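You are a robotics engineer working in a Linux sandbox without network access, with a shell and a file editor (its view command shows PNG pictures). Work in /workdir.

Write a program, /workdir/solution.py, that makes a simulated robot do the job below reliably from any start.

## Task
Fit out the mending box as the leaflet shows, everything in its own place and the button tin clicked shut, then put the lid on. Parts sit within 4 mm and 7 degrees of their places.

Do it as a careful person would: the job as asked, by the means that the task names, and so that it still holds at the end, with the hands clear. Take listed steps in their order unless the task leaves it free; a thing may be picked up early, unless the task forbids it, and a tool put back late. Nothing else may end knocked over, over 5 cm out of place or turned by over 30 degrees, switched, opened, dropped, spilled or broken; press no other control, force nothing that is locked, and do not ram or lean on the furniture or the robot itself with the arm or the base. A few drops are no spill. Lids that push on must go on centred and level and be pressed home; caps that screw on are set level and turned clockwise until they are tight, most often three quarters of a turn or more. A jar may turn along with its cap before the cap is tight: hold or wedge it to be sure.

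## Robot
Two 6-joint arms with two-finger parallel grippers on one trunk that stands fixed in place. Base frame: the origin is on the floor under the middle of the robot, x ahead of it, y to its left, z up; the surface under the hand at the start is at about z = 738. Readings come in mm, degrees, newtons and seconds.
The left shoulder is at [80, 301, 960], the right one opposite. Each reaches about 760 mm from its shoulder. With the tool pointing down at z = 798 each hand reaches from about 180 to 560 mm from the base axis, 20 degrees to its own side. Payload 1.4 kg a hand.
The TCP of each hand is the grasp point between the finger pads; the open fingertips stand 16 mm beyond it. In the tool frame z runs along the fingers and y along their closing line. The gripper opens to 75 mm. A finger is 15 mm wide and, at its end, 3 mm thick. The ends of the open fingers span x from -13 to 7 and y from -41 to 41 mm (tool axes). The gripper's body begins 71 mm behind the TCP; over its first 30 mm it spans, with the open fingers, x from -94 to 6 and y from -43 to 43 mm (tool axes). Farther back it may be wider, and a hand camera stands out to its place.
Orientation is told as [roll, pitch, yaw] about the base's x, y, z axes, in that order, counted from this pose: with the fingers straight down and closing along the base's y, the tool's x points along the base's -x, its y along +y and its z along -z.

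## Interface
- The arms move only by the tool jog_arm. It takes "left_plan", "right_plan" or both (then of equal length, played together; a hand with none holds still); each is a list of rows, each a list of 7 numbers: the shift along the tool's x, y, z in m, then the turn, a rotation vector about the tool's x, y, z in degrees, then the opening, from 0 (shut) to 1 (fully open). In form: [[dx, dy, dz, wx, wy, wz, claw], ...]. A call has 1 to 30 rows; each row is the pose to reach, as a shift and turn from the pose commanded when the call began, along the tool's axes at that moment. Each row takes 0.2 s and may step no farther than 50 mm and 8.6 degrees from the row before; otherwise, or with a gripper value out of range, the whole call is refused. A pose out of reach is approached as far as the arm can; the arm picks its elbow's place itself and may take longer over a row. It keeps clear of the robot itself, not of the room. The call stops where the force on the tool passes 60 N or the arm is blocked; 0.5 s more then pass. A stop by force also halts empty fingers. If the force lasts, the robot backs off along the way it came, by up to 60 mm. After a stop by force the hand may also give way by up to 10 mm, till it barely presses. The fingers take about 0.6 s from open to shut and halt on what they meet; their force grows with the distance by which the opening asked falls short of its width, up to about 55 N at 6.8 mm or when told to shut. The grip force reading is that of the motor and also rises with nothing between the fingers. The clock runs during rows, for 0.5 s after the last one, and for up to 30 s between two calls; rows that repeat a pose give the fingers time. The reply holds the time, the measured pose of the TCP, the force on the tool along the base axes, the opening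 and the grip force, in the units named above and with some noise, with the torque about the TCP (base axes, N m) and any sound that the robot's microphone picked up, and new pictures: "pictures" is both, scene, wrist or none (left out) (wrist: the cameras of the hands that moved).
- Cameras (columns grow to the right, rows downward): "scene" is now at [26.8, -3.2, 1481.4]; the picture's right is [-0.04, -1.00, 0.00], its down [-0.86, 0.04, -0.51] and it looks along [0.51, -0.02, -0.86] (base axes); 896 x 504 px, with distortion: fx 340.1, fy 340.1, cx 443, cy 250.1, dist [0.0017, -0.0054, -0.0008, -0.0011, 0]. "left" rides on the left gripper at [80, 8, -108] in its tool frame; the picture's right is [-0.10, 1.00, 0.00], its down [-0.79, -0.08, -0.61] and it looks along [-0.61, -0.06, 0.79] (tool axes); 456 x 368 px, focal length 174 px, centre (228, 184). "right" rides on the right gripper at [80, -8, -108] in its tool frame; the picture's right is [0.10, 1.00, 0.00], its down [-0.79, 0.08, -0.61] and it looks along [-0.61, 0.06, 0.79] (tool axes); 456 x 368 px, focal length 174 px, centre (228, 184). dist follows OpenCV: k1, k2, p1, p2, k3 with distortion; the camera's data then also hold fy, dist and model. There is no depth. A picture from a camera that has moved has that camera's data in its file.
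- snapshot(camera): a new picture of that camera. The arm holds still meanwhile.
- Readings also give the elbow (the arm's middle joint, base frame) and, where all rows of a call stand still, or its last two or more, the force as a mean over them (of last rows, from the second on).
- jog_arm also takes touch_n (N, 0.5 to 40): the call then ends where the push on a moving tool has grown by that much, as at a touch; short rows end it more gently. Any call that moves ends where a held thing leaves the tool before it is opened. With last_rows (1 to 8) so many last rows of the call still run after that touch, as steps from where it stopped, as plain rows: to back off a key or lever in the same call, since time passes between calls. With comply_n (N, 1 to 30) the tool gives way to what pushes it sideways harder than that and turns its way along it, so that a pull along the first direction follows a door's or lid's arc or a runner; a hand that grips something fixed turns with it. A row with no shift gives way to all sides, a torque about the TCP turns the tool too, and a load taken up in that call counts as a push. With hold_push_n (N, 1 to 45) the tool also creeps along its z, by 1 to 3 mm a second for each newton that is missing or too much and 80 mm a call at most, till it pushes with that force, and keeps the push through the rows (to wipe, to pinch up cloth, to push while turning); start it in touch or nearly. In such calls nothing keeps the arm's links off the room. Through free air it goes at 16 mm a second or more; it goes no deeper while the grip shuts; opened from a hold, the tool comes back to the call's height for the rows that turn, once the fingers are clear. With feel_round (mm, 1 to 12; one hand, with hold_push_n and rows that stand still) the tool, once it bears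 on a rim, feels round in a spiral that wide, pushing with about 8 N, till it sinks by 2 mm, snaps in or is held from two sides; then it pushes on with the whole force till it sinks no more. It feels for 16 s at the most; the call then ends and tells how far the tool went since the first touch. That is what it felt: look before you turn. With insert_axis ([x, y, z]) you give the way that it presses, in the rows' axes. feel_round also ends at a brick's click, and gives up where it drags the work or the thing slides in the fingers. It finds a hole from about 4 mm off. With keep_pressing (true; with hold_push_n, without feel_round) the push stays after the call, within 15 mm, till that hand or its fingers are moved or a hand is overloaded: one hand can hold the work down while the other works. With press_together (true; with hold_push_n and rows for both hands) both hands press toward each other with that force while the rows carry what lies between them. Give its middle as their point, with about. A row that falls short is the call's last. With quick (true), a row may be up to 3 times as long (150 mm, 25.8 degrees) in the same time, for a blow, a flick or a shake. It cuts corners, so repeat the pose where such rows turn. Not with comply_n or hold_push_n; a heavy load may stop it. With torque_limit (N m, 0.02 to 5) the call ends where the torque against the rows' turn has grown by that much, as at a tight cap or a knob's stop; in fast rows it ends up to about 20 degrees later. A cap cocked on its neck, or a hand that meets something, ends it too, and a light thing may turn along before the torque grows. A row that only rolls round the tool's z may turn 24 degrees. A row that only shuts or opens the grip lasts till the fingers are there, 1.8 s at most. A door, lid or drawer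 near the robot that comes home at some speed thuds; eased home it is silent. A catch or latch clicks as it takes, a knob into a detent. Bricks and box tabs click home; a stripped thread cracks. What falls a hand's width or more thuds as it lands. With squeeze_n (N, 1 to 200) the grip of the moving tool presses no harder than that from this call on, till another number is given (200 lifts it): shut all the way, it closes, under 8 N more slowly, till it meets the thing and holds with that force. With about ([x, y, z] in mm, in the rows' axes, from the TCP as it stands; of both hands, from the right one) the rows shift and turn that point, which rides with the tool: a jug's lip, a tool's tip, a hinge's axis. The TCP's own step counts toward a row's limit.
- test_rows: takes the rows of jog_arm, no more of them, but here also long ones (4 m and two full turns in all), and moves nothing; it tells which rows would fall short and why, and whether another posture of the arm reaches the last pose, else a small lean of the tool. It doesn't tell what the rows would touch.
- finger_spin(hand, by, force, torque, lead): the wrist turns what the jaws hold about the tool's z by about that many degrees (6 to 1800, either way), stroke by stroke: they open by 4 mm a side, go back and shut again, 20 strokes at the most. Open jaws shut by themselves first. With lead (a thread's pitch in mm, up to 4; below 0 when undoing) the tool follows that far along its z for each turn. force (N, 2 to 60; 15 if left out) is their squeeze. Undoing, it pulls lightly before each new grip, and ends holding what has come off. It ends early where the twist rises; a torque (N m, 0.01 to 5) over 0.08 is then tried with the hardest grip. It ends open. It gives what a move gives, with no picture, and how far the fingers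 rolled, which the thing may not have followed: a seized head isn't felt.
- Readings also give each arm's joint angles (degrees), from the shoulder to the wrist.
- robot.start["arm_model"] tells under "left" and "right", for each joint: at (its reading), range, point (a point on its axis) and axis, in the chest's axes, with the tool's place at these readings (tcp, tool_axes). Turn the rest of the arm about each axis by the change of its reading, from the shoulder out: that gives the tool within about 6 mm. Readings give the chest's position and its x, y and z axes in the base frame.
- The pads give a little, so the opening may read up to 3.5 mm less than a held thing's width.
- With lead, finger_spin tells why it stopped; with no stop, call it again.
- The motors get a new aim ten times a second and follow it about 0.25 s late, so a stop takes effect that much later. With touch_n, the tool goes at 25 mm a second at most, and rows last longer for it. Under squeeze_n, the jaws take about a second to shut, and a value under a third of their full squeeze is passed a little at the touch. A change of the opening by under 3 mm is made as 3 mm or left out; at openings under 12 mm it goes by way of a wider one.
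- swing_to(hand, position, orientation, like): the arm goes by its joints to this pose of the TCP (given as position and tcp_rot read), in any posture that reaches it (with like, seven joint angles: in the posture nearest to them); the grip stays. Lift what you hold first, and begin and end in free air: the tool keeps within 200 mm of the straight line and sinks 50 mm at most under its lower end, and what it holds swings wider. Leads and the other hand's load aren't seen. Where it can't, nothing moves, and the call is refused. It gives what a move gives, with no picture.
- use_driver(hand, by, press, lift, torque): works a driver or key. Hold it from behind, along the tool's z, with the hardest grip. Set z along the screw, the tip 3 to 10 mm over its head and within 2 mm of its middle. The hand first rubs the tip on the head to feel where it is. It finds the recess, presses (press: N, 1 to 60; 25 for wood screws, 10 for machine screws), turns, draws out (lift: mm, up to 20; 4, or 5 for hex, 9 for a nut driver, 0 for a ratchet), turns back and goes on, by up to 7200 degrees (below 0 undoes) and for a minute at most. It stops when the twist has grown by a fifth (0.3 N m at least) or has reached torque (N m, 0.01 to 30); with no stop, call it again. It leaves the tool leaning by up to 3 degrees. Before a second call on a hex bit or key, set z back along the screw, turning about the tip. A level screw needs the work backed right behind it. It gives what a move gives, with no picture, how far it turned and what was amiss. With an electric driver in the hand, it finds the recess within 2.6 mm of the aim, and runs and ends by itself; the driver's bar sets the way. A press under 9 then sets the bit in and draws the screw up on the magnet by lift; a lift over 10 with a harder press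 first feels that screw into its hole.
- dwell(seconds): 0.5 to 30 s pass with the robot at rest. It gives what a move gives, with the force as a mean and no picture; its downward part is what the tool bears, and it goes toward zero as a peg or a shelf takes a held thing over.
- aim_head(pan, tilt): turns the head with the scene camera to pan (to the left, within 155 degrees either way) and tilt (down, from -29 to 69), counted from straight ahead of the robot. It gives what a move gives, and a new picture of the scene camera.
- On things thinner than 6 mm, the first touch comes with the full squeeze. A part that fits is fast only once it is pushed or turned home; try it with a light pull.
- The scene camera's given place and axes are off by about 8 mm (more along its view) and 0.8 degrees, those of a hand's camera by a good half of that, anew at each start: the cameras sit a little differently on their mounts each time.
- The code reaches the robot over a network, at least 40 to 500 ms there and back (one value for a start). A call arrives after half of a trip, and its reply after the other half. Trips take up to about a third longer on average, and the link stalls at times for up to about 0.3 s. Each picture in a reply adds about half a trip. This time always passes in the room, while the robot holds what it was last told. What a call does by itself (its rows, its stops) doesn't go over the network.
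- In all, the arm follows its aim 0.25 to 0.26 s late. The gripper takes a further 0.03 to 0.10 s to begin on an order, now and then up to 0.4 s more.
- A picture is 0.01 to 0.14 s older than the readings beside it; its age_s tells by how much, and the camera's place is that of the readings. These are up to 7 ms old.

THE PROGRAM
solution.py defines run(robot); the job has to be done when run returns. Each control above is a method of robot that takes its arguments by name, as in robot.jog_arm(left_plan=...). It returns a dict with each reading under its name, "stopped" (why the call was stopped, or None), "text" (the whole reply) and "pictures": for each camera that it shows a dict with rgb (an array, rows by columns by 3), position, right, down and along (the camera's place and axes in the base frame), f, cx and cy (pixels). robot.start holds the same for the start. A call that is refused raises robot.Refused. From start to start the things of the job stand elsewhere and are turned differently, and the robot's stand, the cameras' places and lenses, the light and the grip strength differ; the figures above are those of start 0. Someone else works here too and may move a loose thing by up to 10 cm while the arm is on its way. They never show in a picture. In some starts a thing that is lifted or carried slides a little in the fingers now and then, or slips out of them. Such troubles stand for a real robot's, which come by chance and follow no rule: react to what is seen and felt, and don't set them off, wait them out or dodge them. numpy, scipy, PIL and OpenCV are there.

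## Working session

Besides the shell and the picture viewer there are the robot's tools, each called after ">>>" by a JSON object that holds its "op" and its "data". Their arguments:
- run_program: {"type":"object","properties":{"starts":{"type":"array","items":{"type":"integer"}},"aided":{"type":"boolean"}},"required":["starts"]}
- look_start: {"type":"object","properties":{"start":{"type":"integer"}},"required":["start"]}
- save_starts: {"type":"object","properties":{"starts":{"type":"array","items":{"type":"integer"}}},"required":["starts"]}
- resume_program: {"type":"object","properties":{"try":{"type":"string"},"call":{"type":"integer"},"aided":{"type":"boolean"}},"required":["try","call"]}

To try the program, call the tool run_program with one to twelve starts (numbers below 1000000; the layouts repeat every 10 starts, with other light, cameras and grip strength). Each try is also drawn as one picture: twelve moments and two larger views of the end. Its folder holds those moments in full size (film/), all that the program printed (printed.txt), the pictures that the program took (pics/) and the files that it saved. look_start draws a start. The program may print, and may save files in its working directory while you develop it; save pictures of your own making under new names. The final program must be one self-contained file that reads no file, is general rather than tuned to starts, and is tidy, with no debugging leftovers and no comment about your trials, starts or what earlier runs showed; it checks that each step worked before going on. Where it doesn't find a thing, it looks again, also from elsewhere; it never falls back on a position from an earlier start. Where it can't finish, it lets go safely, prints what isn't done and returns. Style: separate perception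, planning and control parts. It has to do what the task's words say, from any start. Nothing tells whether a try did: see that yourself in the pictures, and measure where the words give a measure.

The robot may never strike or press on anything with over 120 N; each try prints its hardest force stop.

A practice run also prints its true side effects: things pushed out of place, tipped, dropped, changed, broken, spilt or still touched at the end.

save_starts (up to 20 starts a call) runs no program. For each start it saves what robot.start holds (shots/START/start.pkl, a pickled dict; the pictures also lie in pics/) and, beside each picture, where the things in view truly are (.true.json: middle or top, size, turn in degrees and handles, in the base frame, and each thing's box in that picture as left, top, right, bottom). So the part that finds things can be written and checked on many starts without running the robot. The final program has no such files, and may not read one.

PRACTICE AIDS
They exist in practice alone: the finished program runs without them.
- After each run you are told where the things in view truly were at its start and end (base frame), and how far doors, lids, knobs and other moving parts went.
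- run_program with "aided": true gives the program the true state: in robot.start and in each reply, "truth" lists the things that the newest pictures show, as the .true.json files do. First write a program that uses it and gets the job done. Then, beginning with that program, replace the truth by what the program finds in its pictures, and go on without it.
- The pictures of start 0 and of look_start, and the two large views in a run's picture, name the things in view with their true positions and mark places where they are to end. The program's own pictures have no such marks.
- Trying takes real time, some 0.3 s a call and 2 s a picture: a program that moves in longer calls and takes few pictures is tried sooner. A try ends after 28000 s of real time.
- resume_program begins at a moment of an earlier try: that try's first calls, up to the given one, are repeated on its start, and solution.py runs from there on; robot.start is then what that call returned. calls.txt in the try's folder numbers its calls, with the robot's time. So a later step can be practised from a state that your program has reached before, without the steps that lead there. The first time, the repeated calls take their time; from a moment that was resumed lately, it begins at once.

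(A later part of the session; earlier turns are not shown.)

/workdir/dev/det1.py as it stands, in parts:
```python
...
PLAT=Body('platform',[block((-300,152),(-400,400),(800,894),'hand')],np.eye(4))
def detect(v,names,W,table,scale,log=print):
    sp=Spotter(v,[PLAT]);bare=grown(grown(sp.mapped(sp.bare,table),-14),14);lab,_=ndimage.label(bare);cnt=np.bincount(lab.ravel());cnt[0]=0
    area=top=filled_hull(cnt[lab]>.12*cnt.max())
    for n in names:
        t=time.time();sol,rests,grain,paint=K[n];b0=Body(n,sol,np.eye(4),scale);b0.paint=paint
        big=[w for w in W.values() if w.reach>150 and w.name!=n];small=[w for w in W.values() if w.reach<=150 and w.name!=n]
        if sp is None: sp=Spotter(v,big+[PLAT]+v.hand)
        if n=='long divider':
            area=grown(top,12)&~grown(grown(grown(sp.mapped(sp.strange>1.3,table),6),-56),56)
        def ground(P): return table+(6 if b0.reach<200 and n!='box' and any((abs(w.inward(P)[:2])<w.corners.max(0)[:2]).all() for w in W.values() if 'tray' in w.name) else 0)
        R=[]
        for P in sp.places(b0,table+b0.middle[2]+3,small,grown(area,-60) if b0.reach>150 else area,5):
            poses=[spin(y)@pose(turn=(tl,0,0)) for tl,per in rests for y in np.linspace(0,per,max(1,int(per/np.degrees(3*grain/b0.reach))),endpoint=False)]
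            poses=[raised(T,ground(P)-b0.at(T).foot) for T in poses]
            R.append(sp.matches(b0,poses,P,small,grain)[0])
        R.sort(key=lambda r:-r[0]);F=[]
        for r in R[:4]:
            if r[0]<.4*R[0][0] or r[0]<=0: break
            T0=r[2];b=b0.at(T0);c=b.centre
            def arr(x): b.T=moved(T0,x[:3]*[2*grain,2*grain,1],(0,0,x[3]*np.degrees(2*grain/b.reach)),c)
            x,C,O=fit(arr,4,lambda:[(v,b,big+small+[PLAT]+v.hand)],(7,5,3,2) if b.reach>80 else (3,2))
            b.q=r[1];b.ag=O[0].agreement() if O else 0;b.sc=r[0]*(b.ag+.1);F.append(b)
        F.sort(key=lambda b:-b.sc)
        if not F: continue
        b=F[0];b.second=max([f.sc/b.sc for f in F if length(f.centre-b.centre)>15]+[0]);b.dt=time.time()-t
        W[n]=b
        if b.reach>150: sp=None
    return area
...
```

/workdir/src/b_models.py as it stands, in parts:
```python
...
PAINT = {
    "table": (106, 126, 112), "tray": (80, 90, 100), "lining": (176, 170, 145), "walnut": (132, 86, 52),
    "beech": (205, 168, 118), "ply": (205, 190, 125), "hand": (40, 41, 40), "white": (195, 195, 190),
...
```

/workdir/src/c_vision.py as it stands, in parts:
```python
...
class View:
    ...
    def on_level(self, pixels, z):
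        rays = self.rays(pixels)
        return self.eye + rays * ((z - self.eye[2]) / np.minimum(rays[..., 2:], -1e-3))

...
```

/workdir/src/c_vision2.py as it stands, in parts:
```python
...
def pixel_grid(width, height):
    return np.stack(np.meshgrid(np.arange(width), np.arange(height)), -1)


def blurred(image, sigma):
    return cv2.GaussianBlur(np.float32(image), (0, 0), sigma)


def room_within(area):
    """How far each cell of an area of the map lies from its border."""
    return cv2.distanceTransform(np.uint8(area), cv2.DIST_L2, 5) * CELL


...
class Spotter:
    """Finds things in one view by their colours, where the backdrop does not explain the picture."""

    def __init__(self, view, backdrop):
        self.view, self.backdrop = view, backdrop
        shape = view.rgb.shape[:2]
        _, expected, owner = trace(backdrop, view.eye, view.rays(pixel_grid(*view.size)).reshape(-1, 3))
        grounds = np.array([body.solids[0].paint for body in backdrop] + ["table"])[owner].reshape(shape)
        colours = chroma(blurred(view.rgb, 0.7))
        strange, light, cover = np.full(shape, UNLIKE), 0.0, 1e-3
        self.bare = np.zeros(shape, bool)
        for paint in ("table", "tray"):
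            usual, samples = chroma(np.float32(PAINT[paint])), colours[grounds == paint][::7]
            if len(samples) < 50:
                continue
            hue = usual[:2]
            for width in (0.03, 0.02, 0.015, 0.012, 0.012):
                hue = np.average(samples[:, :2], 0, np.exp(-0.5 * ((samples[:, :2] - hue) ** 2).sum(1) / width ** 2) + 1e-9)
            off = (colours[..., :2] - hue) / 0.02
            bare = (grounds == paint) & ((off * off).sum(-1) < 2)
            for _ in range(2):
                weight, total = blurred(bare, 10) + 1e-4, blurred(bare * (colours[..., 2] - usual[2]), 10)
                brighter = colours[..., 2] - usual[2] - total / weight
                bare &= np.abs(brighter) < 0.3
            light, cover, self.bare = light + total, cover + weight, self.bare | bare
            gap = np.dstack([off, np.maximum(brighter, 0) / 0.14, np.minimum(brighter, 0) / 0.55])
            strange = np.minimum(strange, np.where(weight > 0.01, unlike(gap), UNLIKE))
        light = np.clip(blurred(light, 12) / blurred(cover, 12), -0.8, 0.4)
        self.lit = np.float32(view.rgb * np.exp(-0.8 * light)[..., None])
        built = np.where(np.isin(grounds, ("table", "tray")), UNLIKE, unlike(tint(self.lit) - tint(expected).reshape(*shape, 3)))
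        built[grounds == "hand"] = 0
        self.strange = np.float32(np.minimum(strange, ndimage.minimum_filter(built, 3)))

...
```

View /workdir/v/a3.png

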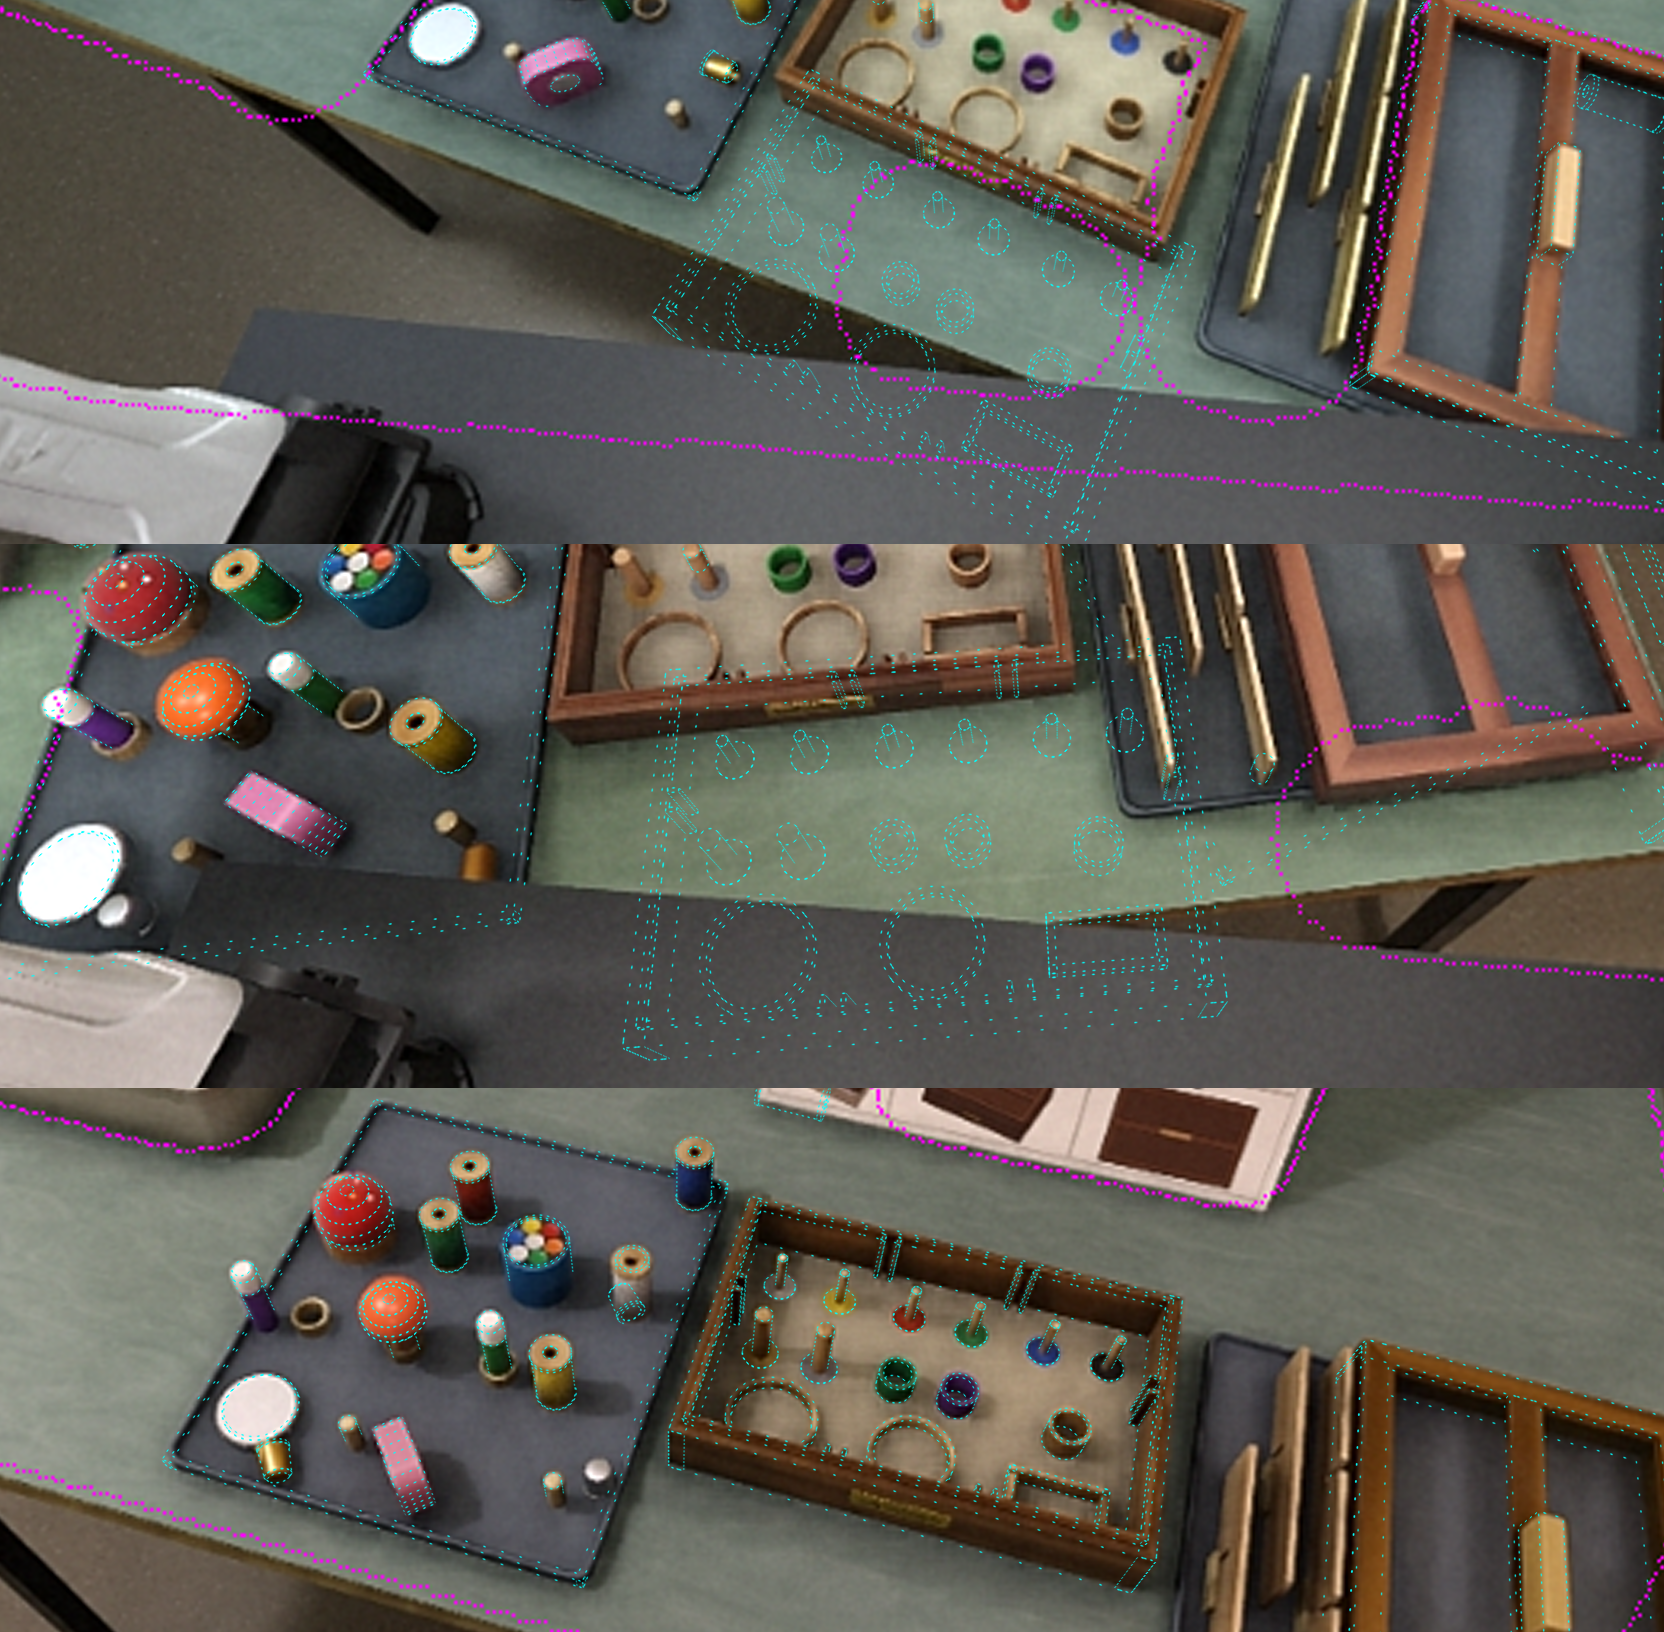

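```bash
cd /workdir; python - <<'E'
p='/workdir/src/c_vision2.py';s=open(p).read()
s=s.replace('''        self.bare = np.zeros(shape, bool)
''','''        self.bare = np.zeros(shape, bool)
        ahead = (np.abs(view.on_level(pixel_grid(*view.size), level)[..., :2] - (520, 150)) < (280, 550)).all(-1)
''').replace("colours[grounds == paint][::7]","colours[(grounds == paint) & (ahead | (paint == \"tray\"))][::7]").replace("def __init__(self, view, backdrop):","def __init__(self, view, backdrop, level):")
s=s.replace('''            hue = usual[:2]
            for width in (0.03, 0.02, 0.015, 0.012, 0.012):
                hue = np.average(samples[:, :2], 0, np.exp(-0.5 * ((samples[:, :2] - hue) ** 2).sum(1) / width ** 2) + 1e-9)
            off = (colours[..., :2] - hue) / 0.02
''','''            off = (colours[..., :2] - commonest(samples[:, :2], usual[:2])) / 0.02
''')
s=s.replace('''def room_within(''','''def commonest(hues, usual):
    """The most frequent of the hues that are not far from the usual one."""
    weights = np.exp(-0.5 * ((hues - usual) ** 2).sum(1) / 0.028 ** 2)
    counts = np.histogram2d(*(hues - usual).T, 81, [(-0.1, 0.1)] * 2, weights=weights)[0]
    return usual + (np.array(np.unravel_index(blurred(counts, 3).argmax(), counts.shape)) - 40) * 0.2 / 81


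def room_within(''')
open(p,'w').write(s)
p='/workdir/dev/det1.py';s=open(p).read()
s=s.replace("Spotter(v,[PLAT])","Spotter(v,[PLAT],table)").replace("+v.hand)\n        if n==","+v.hand,table)\n        if n==")
open(p,'w').write(s)
E
sed -i 's/"table": (106, 126, 112), "tray": (80, 90, 100)/"table": (104, 128, 108), "tray": (68, 76, 85)/' src/b_models.py
(python dev/det1.py 01234 & python dev/det1.py 56789; wait) | sort | sed -E 's/([a-z0-9 ]+):0?([0-9.-]+)\/0?([0-9.]+)\/[0-9.-]+/\1\3/g'
```

```text
0 9 box.79 tray1.72 mending box lid.60 tray2.26 long divider.14 ERR1075 short1.88 short2.76 pin cushion.61 tin.46 tape.82 mushroom.64 tinlid.65 blue reel.99 red reel.98 yellow reel.80 green reel.95 black reel1.00 white reel.38 ERR331 purple case.63 ERR7 green case.39 ERR22 gold thimble.68 silver thimble.59 ERR249 stand1.33 stand2.23 peg1.68 peg2.45
1 9 box.82 tray1.77 mending box lid.53 long divider.12 ERR1095 short1.50 short2.51 pin cushion.64 tin.42 tape.80 mushroom.70 tinlid.52 blue reel.79 red reel1.00 yellow reel.69 green reel.95 black reel.92 white reel.42 ERR151 purple case.88 green case.91 gold thimble.96 silver thimble.89 stand1.88 stand2.27 peg1.32 peg2.36
2 10 box.85 tray1.76 mending box lid.58 ERR7 tray2.37 long divider.66 ERR879 short1.03 short2.02 pin cushion.69 tin.44 tape.82 mushroom.70 tinlid.67 blue reel1.00 red reel1.00 yellow reel.91 green reel.98 black reel1.00 white reel.46 ERR240 purple case.96 green case1.00 gold thimble.41 silver thimble1.00 stand1.25 stand2.40 peg1.72 peg2.36
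3 10 box.81 tray1.87 mending box lid.51 tray2.66 long divider.64 ERR883 short1.82 short2.72 pin cushion.70 tin.49 tape.82 mushroom.77 tinlid.57 blue reel.99 red reel1.00 yellow reel.77 green reel.98 black reel1.00 white reel.29 ERR318 purple case.75 green case.95 gold thimble.46 silver thimble.58 ERR548 stand1.89 stand21.00 peg1.36 peg2.32
4 11 box.69 tray1.67 mending box lid.31 tray2.36 long divider.63 ERR853 short1.30 short2.38 pin cushion.64 tin.39 tape.81 mushroom.63 tinlid.54 blue reel.79 red reel.86 yellow reel.75 green reel.88 black reel.94 white reel.36 ERR251 purple case.84 green case.96 gold thimble.62 silver thimble.81 stand1.72 stand2.34 peg1.81 peg2.72
5 8 box.66 tray1.70 mending box lid.48 long divider.01 ERR527 short1.02 short2.29 pin cushion.51 tin.36 tape.81 mushroom.67 tinlid.66 blue reel.88 red reel.95 yellow reel.65 green reel.94 black reel1.00 white reel.40 ERR229 purple case.77 green case.86 gold thimble.78 silver thimble.32 ERR137 stand1.87 stand2.30 peg1.78 peg2.72
6 9 box.81 tray1.72 mending box lid.48 tray2.67 long divider.67 ERR876 short1.30 short2.10 pin cushion.72 tin.48 tape.81 mushroom.75 tinlid.65 blue reel1.00 red reel.99 yellow reel.78 green reel.96 black reel1.00 white reel.48 ERR220 purple case1.00 green case.93 gold thimble.94 silver thimble1.00 ERR11 stand1.33 stand2.15 peg1.41 peg2.50
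7 8 box.80 tray1.86 mending box lid.55 long divider.65 ERR870 short1.32 short2.19 pin cushion.73 tin.53 tape.67 mushroom.69 tinlid.75 blue reel.89 red reel.99 yellow reel.69 green reel.78 black reel.60 ERR148 white reel.50 ERR209 purple case.96 green case.91 gold thimble.44 silver thimble.29 ERR344 stand1.24 stand2.20 peg1.36 peg2.72
8 8 box.75 tray1.76 mending box lid.47 long divider.64 ERR863 short1.31 short2.31 pin cushion.58 tin.39 tape.40 mushroom.73 tinlid.49 blue reel1.00 red reel.98 yellow reel.73 green reel.96 black reel.99 white reel.40 ERR209 purple case.81 green case.91 gold thimble1.00 silver thimble.50 ERR279 stand1.89 stand2.34 peg1.67 peg2.72
9 10 box.77 tray1.83 mending box lid.53 long divider.05 ERR1229 short1.51 short2.33 pin cushion.58 tin.42 tape.72 mushroom.65 tinlid.53 blue reel.92 red reel1.00 yellow reel.90 green reel.94 black reel.15 ERR731 white reel.44 ERR373 purple case.93 green case.95 gold thimble.55 silver thimble1.00 stand1.97 stand2.97 peg1.67 peg2.41
```

```bash
cd /workdir && ls -la . src dev runs | head -120 && wc -l src/*.py dev/*.py
```

```text
.:
total 56
drwxr-xr-x  9 agent agent 4096 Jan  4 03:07 .
drwxr-xr-x 22 root  root  4096 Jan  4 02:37 ..
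-rw-r--r--  1 agent agent   31 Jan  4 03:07 .gitignore
-rw-r--r--  1 agent agent  251 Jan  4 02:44 crop.py
drwxr-xr-x  2 agent agent 4096 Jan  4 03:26 dev
drwxr-xr-x  2 agent agent 4096 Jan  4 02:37 pics
drwxr-xr-x 14 agent agent 4096 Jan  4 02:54 runs
drwxr-xr-x 22 agent agent 4096 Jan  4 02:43 shots
-rw-r--r--  1 agent agent 5366 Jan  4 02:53 solution.py
drwxr-xr-x  2 agent agent 4096 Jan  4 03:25 src
drwxr-xr-x  3 agent agent 4096 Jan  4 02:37 start0
drwxr-xr-x  2 agent agent 4096 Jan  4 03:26 v

dev:
total 28440
drwxr-xr-x 2 agent agent     4096 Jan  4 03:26 .
drwxr-xr-x 9 agent agent     4096 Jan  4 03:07 ..
-rw-r--r-- 1 agent agent   201535 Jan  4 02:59 arm.pkl
-rw-r--r-- 1 agent agent     1722 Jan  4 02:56 armfit.py
-rw-r--r-- 1 agent agent     2079 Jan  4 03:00 armfit2.py
-rw-r--r-- 1 agent agent     1621 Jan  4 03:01 armfit3.py
-rw-r--r-- 1 agent agent     2617 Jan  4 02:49 ba0.py
-rw-r--r-- 1 agent agent     3437 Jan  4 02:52 box.pkl
-rw-r--r-- 1 agent agent     5478 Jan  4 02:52 boxfit.py
-rw-r--r-- 1 agent agent 26647985 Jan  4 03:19 cal1.pkl
-rw-r--r-- 1 agent agent     2808 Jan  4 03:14 cal1.py
-rw-r--r-- 1 agent agent     1388 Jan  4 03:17 cal2.py
-rw-r--r-- 1 agent agent      929 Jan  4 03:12 cal3.py
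-rw-r--r-- 1 agent agent  2071301 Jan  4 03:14 cal4.pkl
-rw-r--r-- 1 agent agent     2187 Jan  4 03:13 cal4.py
-rw-r--r-- 1 agent agent     1354 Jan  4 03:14 cal5.py
-rw-r--r-- 1 agent agent     1782 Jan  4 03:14 cal6.py
-rw-r--r-- 1 agent agent     4031 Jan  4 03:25 det1.py
-rw-r--r-- 1 agent agent     4625 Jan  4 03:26 det1_0.pkl
-rw-r--r-- 1 agent agent     4457 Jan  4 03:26 det1_1.pkl
-rw-r--r-- 1 agent agent     4625 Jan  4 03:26 det1_2.pkl
-rw-r--r-- 1 agent agent     4625 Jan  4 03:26 det1_3.pkl
-rw-r--r-- 1 agent agent     4625 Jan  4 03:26 det1_4.pkl
-rw-r--r-- 1 agent agent     4457 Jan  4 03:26 det1_5.pkl
-rw-r--r-- 1 agent agent     4625 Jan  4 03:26 det1_6.pkl
-rw-r--r-- 1 agent agent     4457 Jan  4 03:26 det1_7.pkl
-rw-r--r-- 1 agent agent     4457 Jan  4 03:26 det1_8.pkl
-rw-r--r-- 1 agent agent     4457 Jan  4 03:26 det1_9.pkl
-rw-r--r-- 1 agent agent     2812 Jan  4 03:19 dv.py
-rw-r--r-- 1 agent agent     1822 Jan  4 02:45 ex1.py
-rw-r--r-- 1 agent agent     2753 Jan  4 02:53 ex2.py
-rw-r--r-- 1 agent agent     2198 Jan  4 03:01 hand1.pkl
-rw-r--r-- 1 agent agent     1032 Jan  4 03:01 hand1.py
-rw-r--r-- 1 agent agent      727 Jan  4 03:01 hand2.py
-rw-r--r-- 1 agent agent     2072 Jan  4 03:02 hand3.py
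-rw-r--r-- 1 agent agent     1807 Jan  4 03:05 hand4.py
-rw-r--r-- 1 agent agent     2225 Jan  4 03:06 hand5.py
-rw-r--r-- 1 agent agent     2613 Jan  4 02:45 kin0.py
-rw-r--r-- 1 agent agent      630 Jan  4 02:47 mont.py
-rw-r--r-- 1 agent agent     2882 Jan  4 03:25 shapes.py

runs:
total 56
drwxr-xr-x 14 agent agent 4096 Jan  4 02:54 .
drwxr-xr-x  9 agent agent 4096 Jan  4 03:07 ..
drwxr-xr-x  3 agent agent 4096 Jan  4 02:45 002_start3
drwxr-xr-x  4 agent agent 4096 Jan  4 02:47 003_start3
drwxr-xr-x  4 agent agent 4096 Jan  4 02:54 004_start0
drwxr-xr-x  4 agent agent 4096 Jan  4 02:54 004_start1
drwxr-xr-x  4 agent agent 4096 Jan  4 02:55 004_start2
drwxr-xr-x  4 agent agent 4096 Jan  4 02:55 004_start3
drwxr-xr-x  4 agent agent 4096 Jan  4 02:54 004_start4
drwxr-xr-x  4 agent agent 4096 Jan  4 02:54 004_start5
drwxr-xr-x  4 agent agent 4096 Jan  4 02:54 004_start6
drwxr-xr-x  4 agent agent 4096 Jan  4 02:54 004_start7
drwxr-xr-x  4 agent agent 4096 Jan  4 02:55 004_start8
drwxr-xr-x  4 agent agent 4096 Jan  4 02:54 004_start9

src:
total 60
drwxr-xr-x 2 agent agent  4096 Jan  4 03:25 .
drwxr-xr-x 9 agent agent  4096 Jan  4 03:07 ..
-rw-r--r-- 1 agent agent 11111 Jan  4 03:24 a_geometry.py
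-rw-r--r-- 1 agent agent  5906 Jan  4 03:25 b_models.py
-rw-r--r-- 1 agent agent  9283 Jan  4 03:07 c_vision.py
-rw-r--r-- 1 agent agent  8411 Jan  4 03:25 c_vision2.py
-rw-r--r-- 1 agent agent  5306 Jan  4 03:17 d_calibration.py
  274 src/a_geometry.py
  104 src/b_models.py
  183 src/c_vision.py
  155 src/c_vision2.py
  107 src/d_calibration.py
   23 dev/armfit.py
   43 dev/armfit2.py
   31 dev/armfit3.py
   32 dev/ba0.py
   71 dev/boxfit.py
   37 dev/cal1.py
   22 dev/cal2.py
   15 dev/cal3.py
   33 dev/cal4.py
   19 dev/cal5.py
   27 dev/cal6.py
   50 dev/det1.py
   44 dev/dv.py
   26 dev/ex1.py
   47 dev/ex2.py
   17 dev/hand1.py
   11 dev/hand2.py
   25 dev/hand3.py
   23 dev/hand4.py
   35 dev/hand5.py
   47 dev/kin0.py
   11 dev/mont.py
   35 dev/shapes.py
 1547 total
```

```bash
cd /workdir && cat src/a_geometry.py src/b_models.py
```

```text
"""Fits out the mending box as its leaflet shows and puts the lid on.

The file has five parts: geometry, models of the things, perception, planning and control.
Lengths are in mm and angles in degrees; poses are 4 x 4 matrices in the base frame.
"""
import copy
import itertools

import cv2
import numpy as np
from scipy import ndimage
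from scipy.spatial import ConvexHull
from scipy.spatial.transform import Rotation

# ======================================================================================
# Geometry
# ======================================================================================

UP = np.array([0.0, 0.0, 1.0])
SIDES = ("left", "right")


def unit(v):
    v = np.asarray(v, float)
    return v / np.maximum(np.linalg.norm(v, axis=-1, keepdims=True), 1e-12)


def length(v):
    return float(np.linalg.norm(v))


def pose(shift=(0, 0, 0), turn=(0, 0, 0)):
    """The pose with this origin, turned by this rotation vector."""
    T = np.eye(4)
    T[:3, :3] = cv2.Rodrigues(np.radians(np.asarray(turn, float)))[0]
    T[:3, 3] = shift
    return T


def spin(angle):
    return pose(turn=(0, 0, angle))


def inverse(T):
    out = np.eye(4)
    out[:3, :3] = T[:3, :3].T
    out[:3, 3] = -T[:3, 3] @ T[:3, :3]
    return out


def carry(T, points):
    return np.asarray(points, float) @ T[:3, :3].T + T[:3, 3]


def moved(T, shift=(0, 0, 0), turn=(0, 0, 0), about=None):
    """T turned about a point (its own origin by default) and shifted, along the outer axes."""
    about = T[:3, 3] if about is None else np.asarray(about, float)
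    M = pose(turn=turn)
    M[:3, 3] = about - M[:3, :3] @ about + shift
    return M @ T


def raised(T, height):
    return moved(T, UP * height)


def difference(A, B):
    """The shift and turn, along the outer axes, that take pose B to pose A."""
    turn = Rotation.from_matrix(A[:3, :3] @ B[:3, :3].T).as_rotvec(degrees=True)
    return np.r_[A[:3, 3] - B[:3, 3], turn]


def between(A, B, share):
    step = difference(B, A) * share
    return moved(A, step[:3], step[3:])


def heading(v):
    return float(np.degrees(np.arctan2(v[1], v[0])))


def angle_between(a, b):
    return float(np.degrees(np.arccos(np.clip(unit(a) @ unit(b), -1, 1))))


def ring(count):
    angles = np.arange(count) * 2 * np.pi / count
    return np.c_[np.cos(angles), np.sin(angles), np.zeros(count)]


class Hull:
    """A convex solid given by its corners."""

    def __init__(self, corners, paint):
        self.corners, self.paint = np.asarray(corners, float), paint
        self.middle = (self.corners.min(0) + self.corners.max(0)) / 2
        self.reach = np.linalg.norm(self.corners - self.middle, axis=1).max()
        hull = ConvexHull(self.corners)
        planes = hull.equations[np.unique(hull.equations.round(4), axis=0, return_index=True)[1]]
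        self.normals, self.offsets = planes[:, :3], planes[:, 3]
        creases = {tuple(sorted(np.delete(face, k))) for i, face in enumerate(hull.simplices) for k in range(3)
                   if hull.equations[i, :3] @ hull.equations[hull.neighbors[i, k], :3] < 0.999}
        points, tangents = [], []
        for a, b in self.corners[sorted(creases)]:
            count = int(np.clip(length(b - a) / 4.7, 1, 24))
            points.append(a + np.outer((np.arange(count) + 0.5) / count, b - a))
            tangents.append(np.tile(unit(b - a), (count, 1)))
        self.points, self.tangents = np.vstack(points), np.vstack(tangents)

    def edges(self, eye):
        return self.points, self.tangents

    def hit(self, eye, rays):
        """Distance along each ray to the surface (inf for a miss) and the normal there."""
        slope = self.normals @ rays.T
        t = -(self.normals @ eye + self.offsets)[:, None] / np.where(slope == 0, 1e-12, slope)
        entries = np.where(slope < 0, t, -np.inf)
        entry = entries.max(0)
        inside = (entry > 0) & (entry < np.where(slope >= 0, t, np.inf).min(0))
        return np.where(inside, entry, np.inf), self.normals[entries.argmax(0)]

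    def distance(self, points):
        return (points @ self.normals.T + self.offsets).max(-1)


def block(xs, ys, zs, paint):
    return Hull(list(itertools.product(xs, ys, zs)), paint)


class Round:
    """An upright cylinder or cone, with a bore if wanted."""

    def __init__(self, zs, radii, paint, bore=0.0, at=(0, 0)):
        self.zs, self.radii = np.asarray(zs, float), np.broadcast_to(radii, 2).astype(float)
        self.paint, self.bore, self.foot = paint, bore, np.array([*at, 0.0])
        self.flare = np.diff(self.radii)[0] / np.diff(self.zs)[0]
        self.middle = self.foot + UP * self.zs.mean()
        self.reach = np.hypot(self.radii.max(), np.diff(self.zs)[0] / 2)
        circles = list(zip(self.zs, self.radii)) + [(z, bore) for z in self.zs if bore]
        spokes = [ring(int(np.clip(r * 1.57, 8, 28))) for _, r in circles]
        self.points = np.vstack([self.foot + UP * z + r * s for (z, r), s in zip(circles, spokes)])
        self.corners, self.tangents = self.points, np.cross(UP, np.vstack(spokes))

    def radius(self, z):
        return self.radii[0] + self.flare * (z - self.zs[0])

    def edges(self, eye):
        """Its circles and the two lines of its outline as seen from the eye."""
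        eye = eye - self.foot
        grazing = self.radius(eye[2]) / max(np.hypot(*eye[:2]), 1e-6)
        if abs(grazing) >= 1:
            return self.points, self.tangents
        count = int(np.clip(np.diff(self.zs)[0] / 3.7, 1, 10))
        z = self.zs[0] + np.diff(self.zs)[0] * (np.arange(count) + 0.5) / count
        points, tangents = [self.points], [self.tangents]
        for angle in np.arctan2(eye[1], eye[0]) + np.array([-1, 1]) * np.arccos(grazing):
            spoke = np.array([np.cos(angle), np.sin(angle), 0])
            points.append(self.foot + np.outer(z, UP) + np.outer(self.radius(z), spoke))
            tangents.append(np.tile(unit(UP + self.flare * spoke), (count, 1)))
        return np.vstack(points), np.vstack(tangents)

    def hit(self, eye, rays):
        eye = eye - self.foot
        dx, dy, dz = rays.T
        a, b, c = dx * dx + dy * dy, eye[0] * dx + eye[1] * dy, eye[0] ** 2 + eye[1] ** 2
        r0, grow = self.radius(eye[2]), self.flare * dz
        with np.errstate(invalid="ignore", divide="ignore"):
            qa, qb = a - grow * grow, b - r0 * grow
            walls = [(-qb - np.sqrt(qb * qb - qa * (c - r0 * r0))) / qa]
            if self.bore:
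                walls.append((-b + np.sqrt(b * b - a * (c - self.bore ** 2))) / a)
            end = int(eye[2] > self.zs.mean())
            t = (self.zs[end] - eye[2]) / dz
            square = (a * t + 2 * b) * t + c
            hits = [np.where((t > 0) & (square <= self.radii[end] ** 2) & (square >= self.bore ** 2), t, np.inf)]
            for t in walls:
                z = eye[2] + t * dz
                hits.append(np.where((t > 0) & (z >= self.zs[0]) & (z <= self.zs[1]), t, np.inf))
        face, t = np.argmin(hits, 0), np.min(hits, 0)
        out = unit((eye + np.minimum(t, 1e5)[:, None] * rays) * [1, 1, 0])
        normal = np.where(face[:, None] == 2, -out, (out - self.flare * UP) / np.hypot(1, self.flare))
        normal[face == 0] = UP * (2 * end - 1)
        return t, normal

    def distance(self, points):
        points = points - self.foot
        r, z = np.hypot(points[..., 0], points[..., 1]), points[..., 2]
        side = (r - self.radius(np.clip(z, *self.zs))) / np.hypot(1, self.flare)
        if self.bore:
            side = np.maximum(side, self.bore - r)
        return np.maximum(side, np.maximum(self.zs[0] - z, z - self.zs[1]))


class Body:
    """Solids that move as one: they are given at nominal size, and scale sizes them."""

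    def __init__(self, name, solids, T=None, scale=1.0):
        self.name, self.solids, self.T, self.scale = name, solids, T, scale
        self.corners = np.vstack([s.corners for s in solids])
        self.middle = (self.corners.min(0) + self.corners.max(0)) / 2
        self.reach = np.linalg.norm(self.corners - self.middle, axis=1).max() + 0.5
        self.paint = max(solids, key=lambda s: s.reach).paint

    def at(self, T):
        other = copy.copy(self)
        other.T = T
        return other

    @property
    def centre(self):
        return self.outward(self.middle)

    @property
    def foot(self):
        return self.outward(self.corners)[:, 2].min()

    def outward(self, points):
        return carry(self.T, np.asarray(points, float) * self.scale)

    def inward(self, points):
        return (points - self.T[:3, 3]) @ self.T[:3, :3] / self.scale

    def edges(self, eye):
        eye = self.inward(eye)
        points, tangents = zip(*(s.edges(eye) for s in self.solids))
        return np.vstack(points), np.vstack(tangents)

    def distance(self, points, limit=30.0):
        """Distance from each point to the body, exact only below the limit."""
        local, limit = self.inward(points), limit / self.scale
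        out = np.full(len(points), limit)
        near = np.flatnonzero(((local - self.middle) ** 2).sum(1) < (self.reach + limit) ** 2)
        if len(near):
            local = local[near]
            low, high = local.min(0), local.max(0)
            for solid in self.solids:
                if length(solid.middle - np.clip(solid.middle, low, high)) < solid.reach + limit:
                    out[near] = np.minimum(out[near], solid.distance(local))
        return out * self.scale


def rays_toward(thing, eye, rays):
    """Indices of the rays that pass through the thing's bounding sphere."""
    to = thing.middle - eye
    square = to @ to - thing.reach ** 2
    return np.flatnonzero(rays @ to > np.sqrt(square)) if square > 0 else np.arange(len(rays))


def shade(paint, normals, rays):
    """The colour of a surface under light from above; metal is bright where it mirrors what is above."""
    if paint in METALS:
        light = np.clip(0.6 + rays[:, 2] - 2 * (rays * normals).sum(1) * normals[:, 2], 0.33, 1)
    else:
        light = 0.52 + 0.48 * np.maximum(normals[:, 2], -0.4)
    return light[:, None] * PAINT[paint]


def trace(bodies, eye, rays):
    """What each ray from the eye meets: its distance, its expected colour and the body's index."""
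    depth, owner = np.full(len(rays), np.inf), np.full(len(rays), -1)
    colour = np.tile(np.float32(PAINT["table"]), (len(rays), 1))
    for index, body in enumerate(bodies):
        local_eye, local_rays = body.inward(eye), rays @ body.T[:3, :3]
        towards = rays_toward(body, local_eye, local_rays)
        local_rays = local_rays[towards]
        for solid in body.solids if len(towards) else ():
            some = rays_toward(solid, local_eye, local_rays)
            if len(some):
                t, normal = solid.hit(local_eye, local_rays[some])
                first = t * body.scale < depth[towards[some]]
                which = towards[some[first]]
                depth[which], owner[which] = t[first] * body.scale, index
                colour[which] = shade(solid.paint, normal[first] @ body.T[:3, :3].T, rays[which])
    return depth, colour, owner


# ======================================================================================
# Models of the robot and of the things, the things at nominal size
# ======================================================================================

PAINT = {
    "table": (104, 128, 108), "tray": (68, 76, 85), "lining": (176, 170, 145), "walnut": (132, 86, 52),
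    "beech": (205, 168, 118), "ply": (205, 190, 125), "hand": (40, 41, 40), "white": (195, 195, 190),
    "yellow": (205, 175, 35), "red": (165, 32, 28), "green": (28, 92, 42), "blue": (30, 58, 150),
    "black": (32, 33, 33), "purple": (105, 55, 150), "gold": (200, 155, 50), "silver": (200, 205, 205),
    "grey": (140, 145, 145), "crimson": (175, 40, 52), "orange": (225, 100, 45), "pink": (205, 115, 165),
    "tin": (35, 100, 165), "oak": (140, 98, 62), "hole": (58, 46, 36), "buttons": (110, 110, 100),
}
METALS = ("gold", "silver")

# The six joints that move, each counted about its own axis.
SHOULDERS = {"left": np.array([60.0, 300.0, 960.0]), "right": np.array([60.0, -300.0, 960.0])}
JOINT_OFFSETS = ((0, 0, 0), (20, 0, 0), (0, 0, 264), (-60, 0, 245), (0, 0, 73.9), (0, 0, 0))
JOINT_AXES = np.eye(3)[[2, 1, 1, 1, 0, 2]]
JOINT_LIMITS = np.array([[-120, -80, 19, -86, -84, -116], [120, 116, 168, 86, 84, 116]])
WRIST_TO_TCP = np.array([44.0, 0.0, 166.4])
FULL_OPENING = 75.0


def joint_frames(side, joints):
    """The frame of each joint and, last, that of the tool."""
    frames = [pose(SHOULDERS[side])]
    for offset, axis, angle in zip(JOINT_OFFSETS, JOINT_AXES, joints):
        frames.append(frames[-1] @ pose(offset, axis * angle))
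    return frames[1:] + [frames[-1] @ pose(WRIST_TO_TCP)]


def joints_for(side, tools):
    """Joint angles for a tool pose or an array of them; out of reach the elbow comes out straight."""
    x, z = tools[..., :3, 0], tools[..., :3, 2]
    wrist = tools[..., :3, 3] - tools[..., :3, :3] @ WRIST_TO_TCP - SHOULDERS[side]
    out = unit(wrist * [1, 1, 0])
    pitch = np.arctan2((z * out).sum(-1), z[..., 2]) % (2 * np.pi)
    far, high = (wrist * out).sum(-1) - 20 - 73.9 * np.sin(pitch), wrist[..., 2] - 73.9 * np.cos(pitch)
    upper, fore = 264.0, np.hypot(60, 245)
    bend = np.arccos(np.clip((far ** 2 + high ** 2 - upper ** 2 - fore ** 2) / (2 * upper * fore), -1, 1))
    shoulder = np.arctan2(far, high) - np.arctan2(fore * np.sin(bend), upper + fore * np.cos(bend))
    elbow = bend + np.arctan2(60, 245)
    level = out * np.cos(pitch)[..., None] - UP * np.sin(pitch)[..., None]
    return np.degrees(np.stack([np.arctan2(out[..., 1], out[..., 0]), shoulder, elbow, pitch - shoulder - elbow,
                                np.arcsin(np.clip((z * np.cross(out, UP)).sum(-1), -1, 1)),
                                np.arctan2((np.cross(level, x) * z).sum(-1), (level * x).sum(-1))], -1))


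def joint_room(side, tools):
    """By how many degrees the joint nearest to a limit stays within it."""
    joints = joints_for(side, tools)
    return np.minimum(joints - JOINT_LIMITS[0], JOINT_LIMITS[1] - joints).min(-1)


# Sections through a finger, from its tip: z, the x of its back and its thickness. Its front is straight.
FINGER = ((15, -4.3, 2.3), (3, -15.5, 4.1), (-14, -25.8, 7.5), (-42, -49.7, 19.4), (-54, -92, 24.3), (-65, -92, 25.2))
FINGER_FRONT = 6.5


def finger_solids(opening):
    return [Hull([(x, sign * (opening / 2 + y), z) for z, back, thick in pair for x in (back, FINGER_FRONT)
                  for y in (0, thick)], "hand") for sign in (-1, 1) for pair in zip(FINGER, FINGER[1:])]


def palm_solids(opening):
    half = max(opening / 2 + 26, 44)
    return [block((-94, 6), (-half, half), (-74, -62), "hand"), block((-94, 0), (-44, 44), (-100, -74), "hand"),
            Round((-170, -100), 30, "hand", at=(-44, 0))]


# The box's frame: x to the right as the leaflet draws it, y to the back, z up from the table.
FLOOR, SHOULDER, LIP = 12.0, 47.7, 54.4
SPINDLES = dict(zip(("white", "yellow", "red", "green", "blue", "black"), ((x, 53) for x in (-111, -69, -21, 21, 69, 111))))
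SOCKETS = {"green": (-20, -3), "purple": (20, -3)}
PEGS = {"gold": (-110, -3), "silver": (-70, -3)}
TIN_RING, CUSHION_RING, MUSHROOM_SOCKET, TAPE_FRAME = (0, -52), (-90, -52), (90, -11), (90, -58)
LONG_SLOT, SHORT_SLOTS = 20, (-45, 45)


def frame_solids(inner, outer, zs, paint, at=(0, 0)):
    """Four walls round a rectangle, given by its inner and outer half sizes."""
    x, y = at
    return [wall for s in (-1, 1) for wall in (
        block((x + s * inner[0], x + s * outer[0]), (y - outer[1], y + outer[1]), zs, paint),
        block((x - outer[0], x + outer[0]), (y + s * inner[1], y + s * outer[1]), zs, paint))]


def box_solids():
    solids = [block((-135, 135), (-85, 85), (0, FLOOR), "lining")]
    solids += frame_solids((135, 85), (145, 95), (0, SHOULDER), "walnut")
    solids += frame_solids((135, 85), (137.8, 87.6), (SHOULDER, LIP), "walnut")
    solids += frame_solids((26.3, 10.6), (30.3, 14.6), (FLOOR, 23.5), "beech", TAPE_FRAME)
    for end, rib in itertools.product((-1, 1), (np.array([3.9, 6.2]), np.array([-3.9, -6.2]))):
        solids.append(block((end * 135, end * 129.3), LONG_SLOT + rib, (FLOOR, 53.6), "walnut"))
        solids += [block(x + rib, (end * 85, end * 79.3), (FLOOR, 53.6), "walnut") for x in SHORT_SLOTS]
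    for colour, at in SPINDLES.items():
        solids += [Round((FLOOR, FLOOR + 0.3), 10.6, colour, at=at), Round((FLOOR, 44.8), 3, "beech", at=at)]
    for colour, at in zip(("gold", "grey"), PEGS.values()):
        solids += [Round((FLOOR, FLOOR + 0.3), 11.8, colour, at=at), Round((FLOOR, 58), 5.4, "beech", at=at)]
    solids += [Round((FLOOR, 29), 11.8, colour, 8.9, at) for colour, at in SOCKETS.items()]
    return solids + [Round((FLOOR, 31.5), 12.9, "beech", 10.7, MUSHROOM_SOCKET),
                     Round((FLOOR, 20), 26.9, "beech", 23.4, TIN_RING), Round((FLOOR, 20), 29.2, "beech", 25.8, CUSHION_RING)]
```

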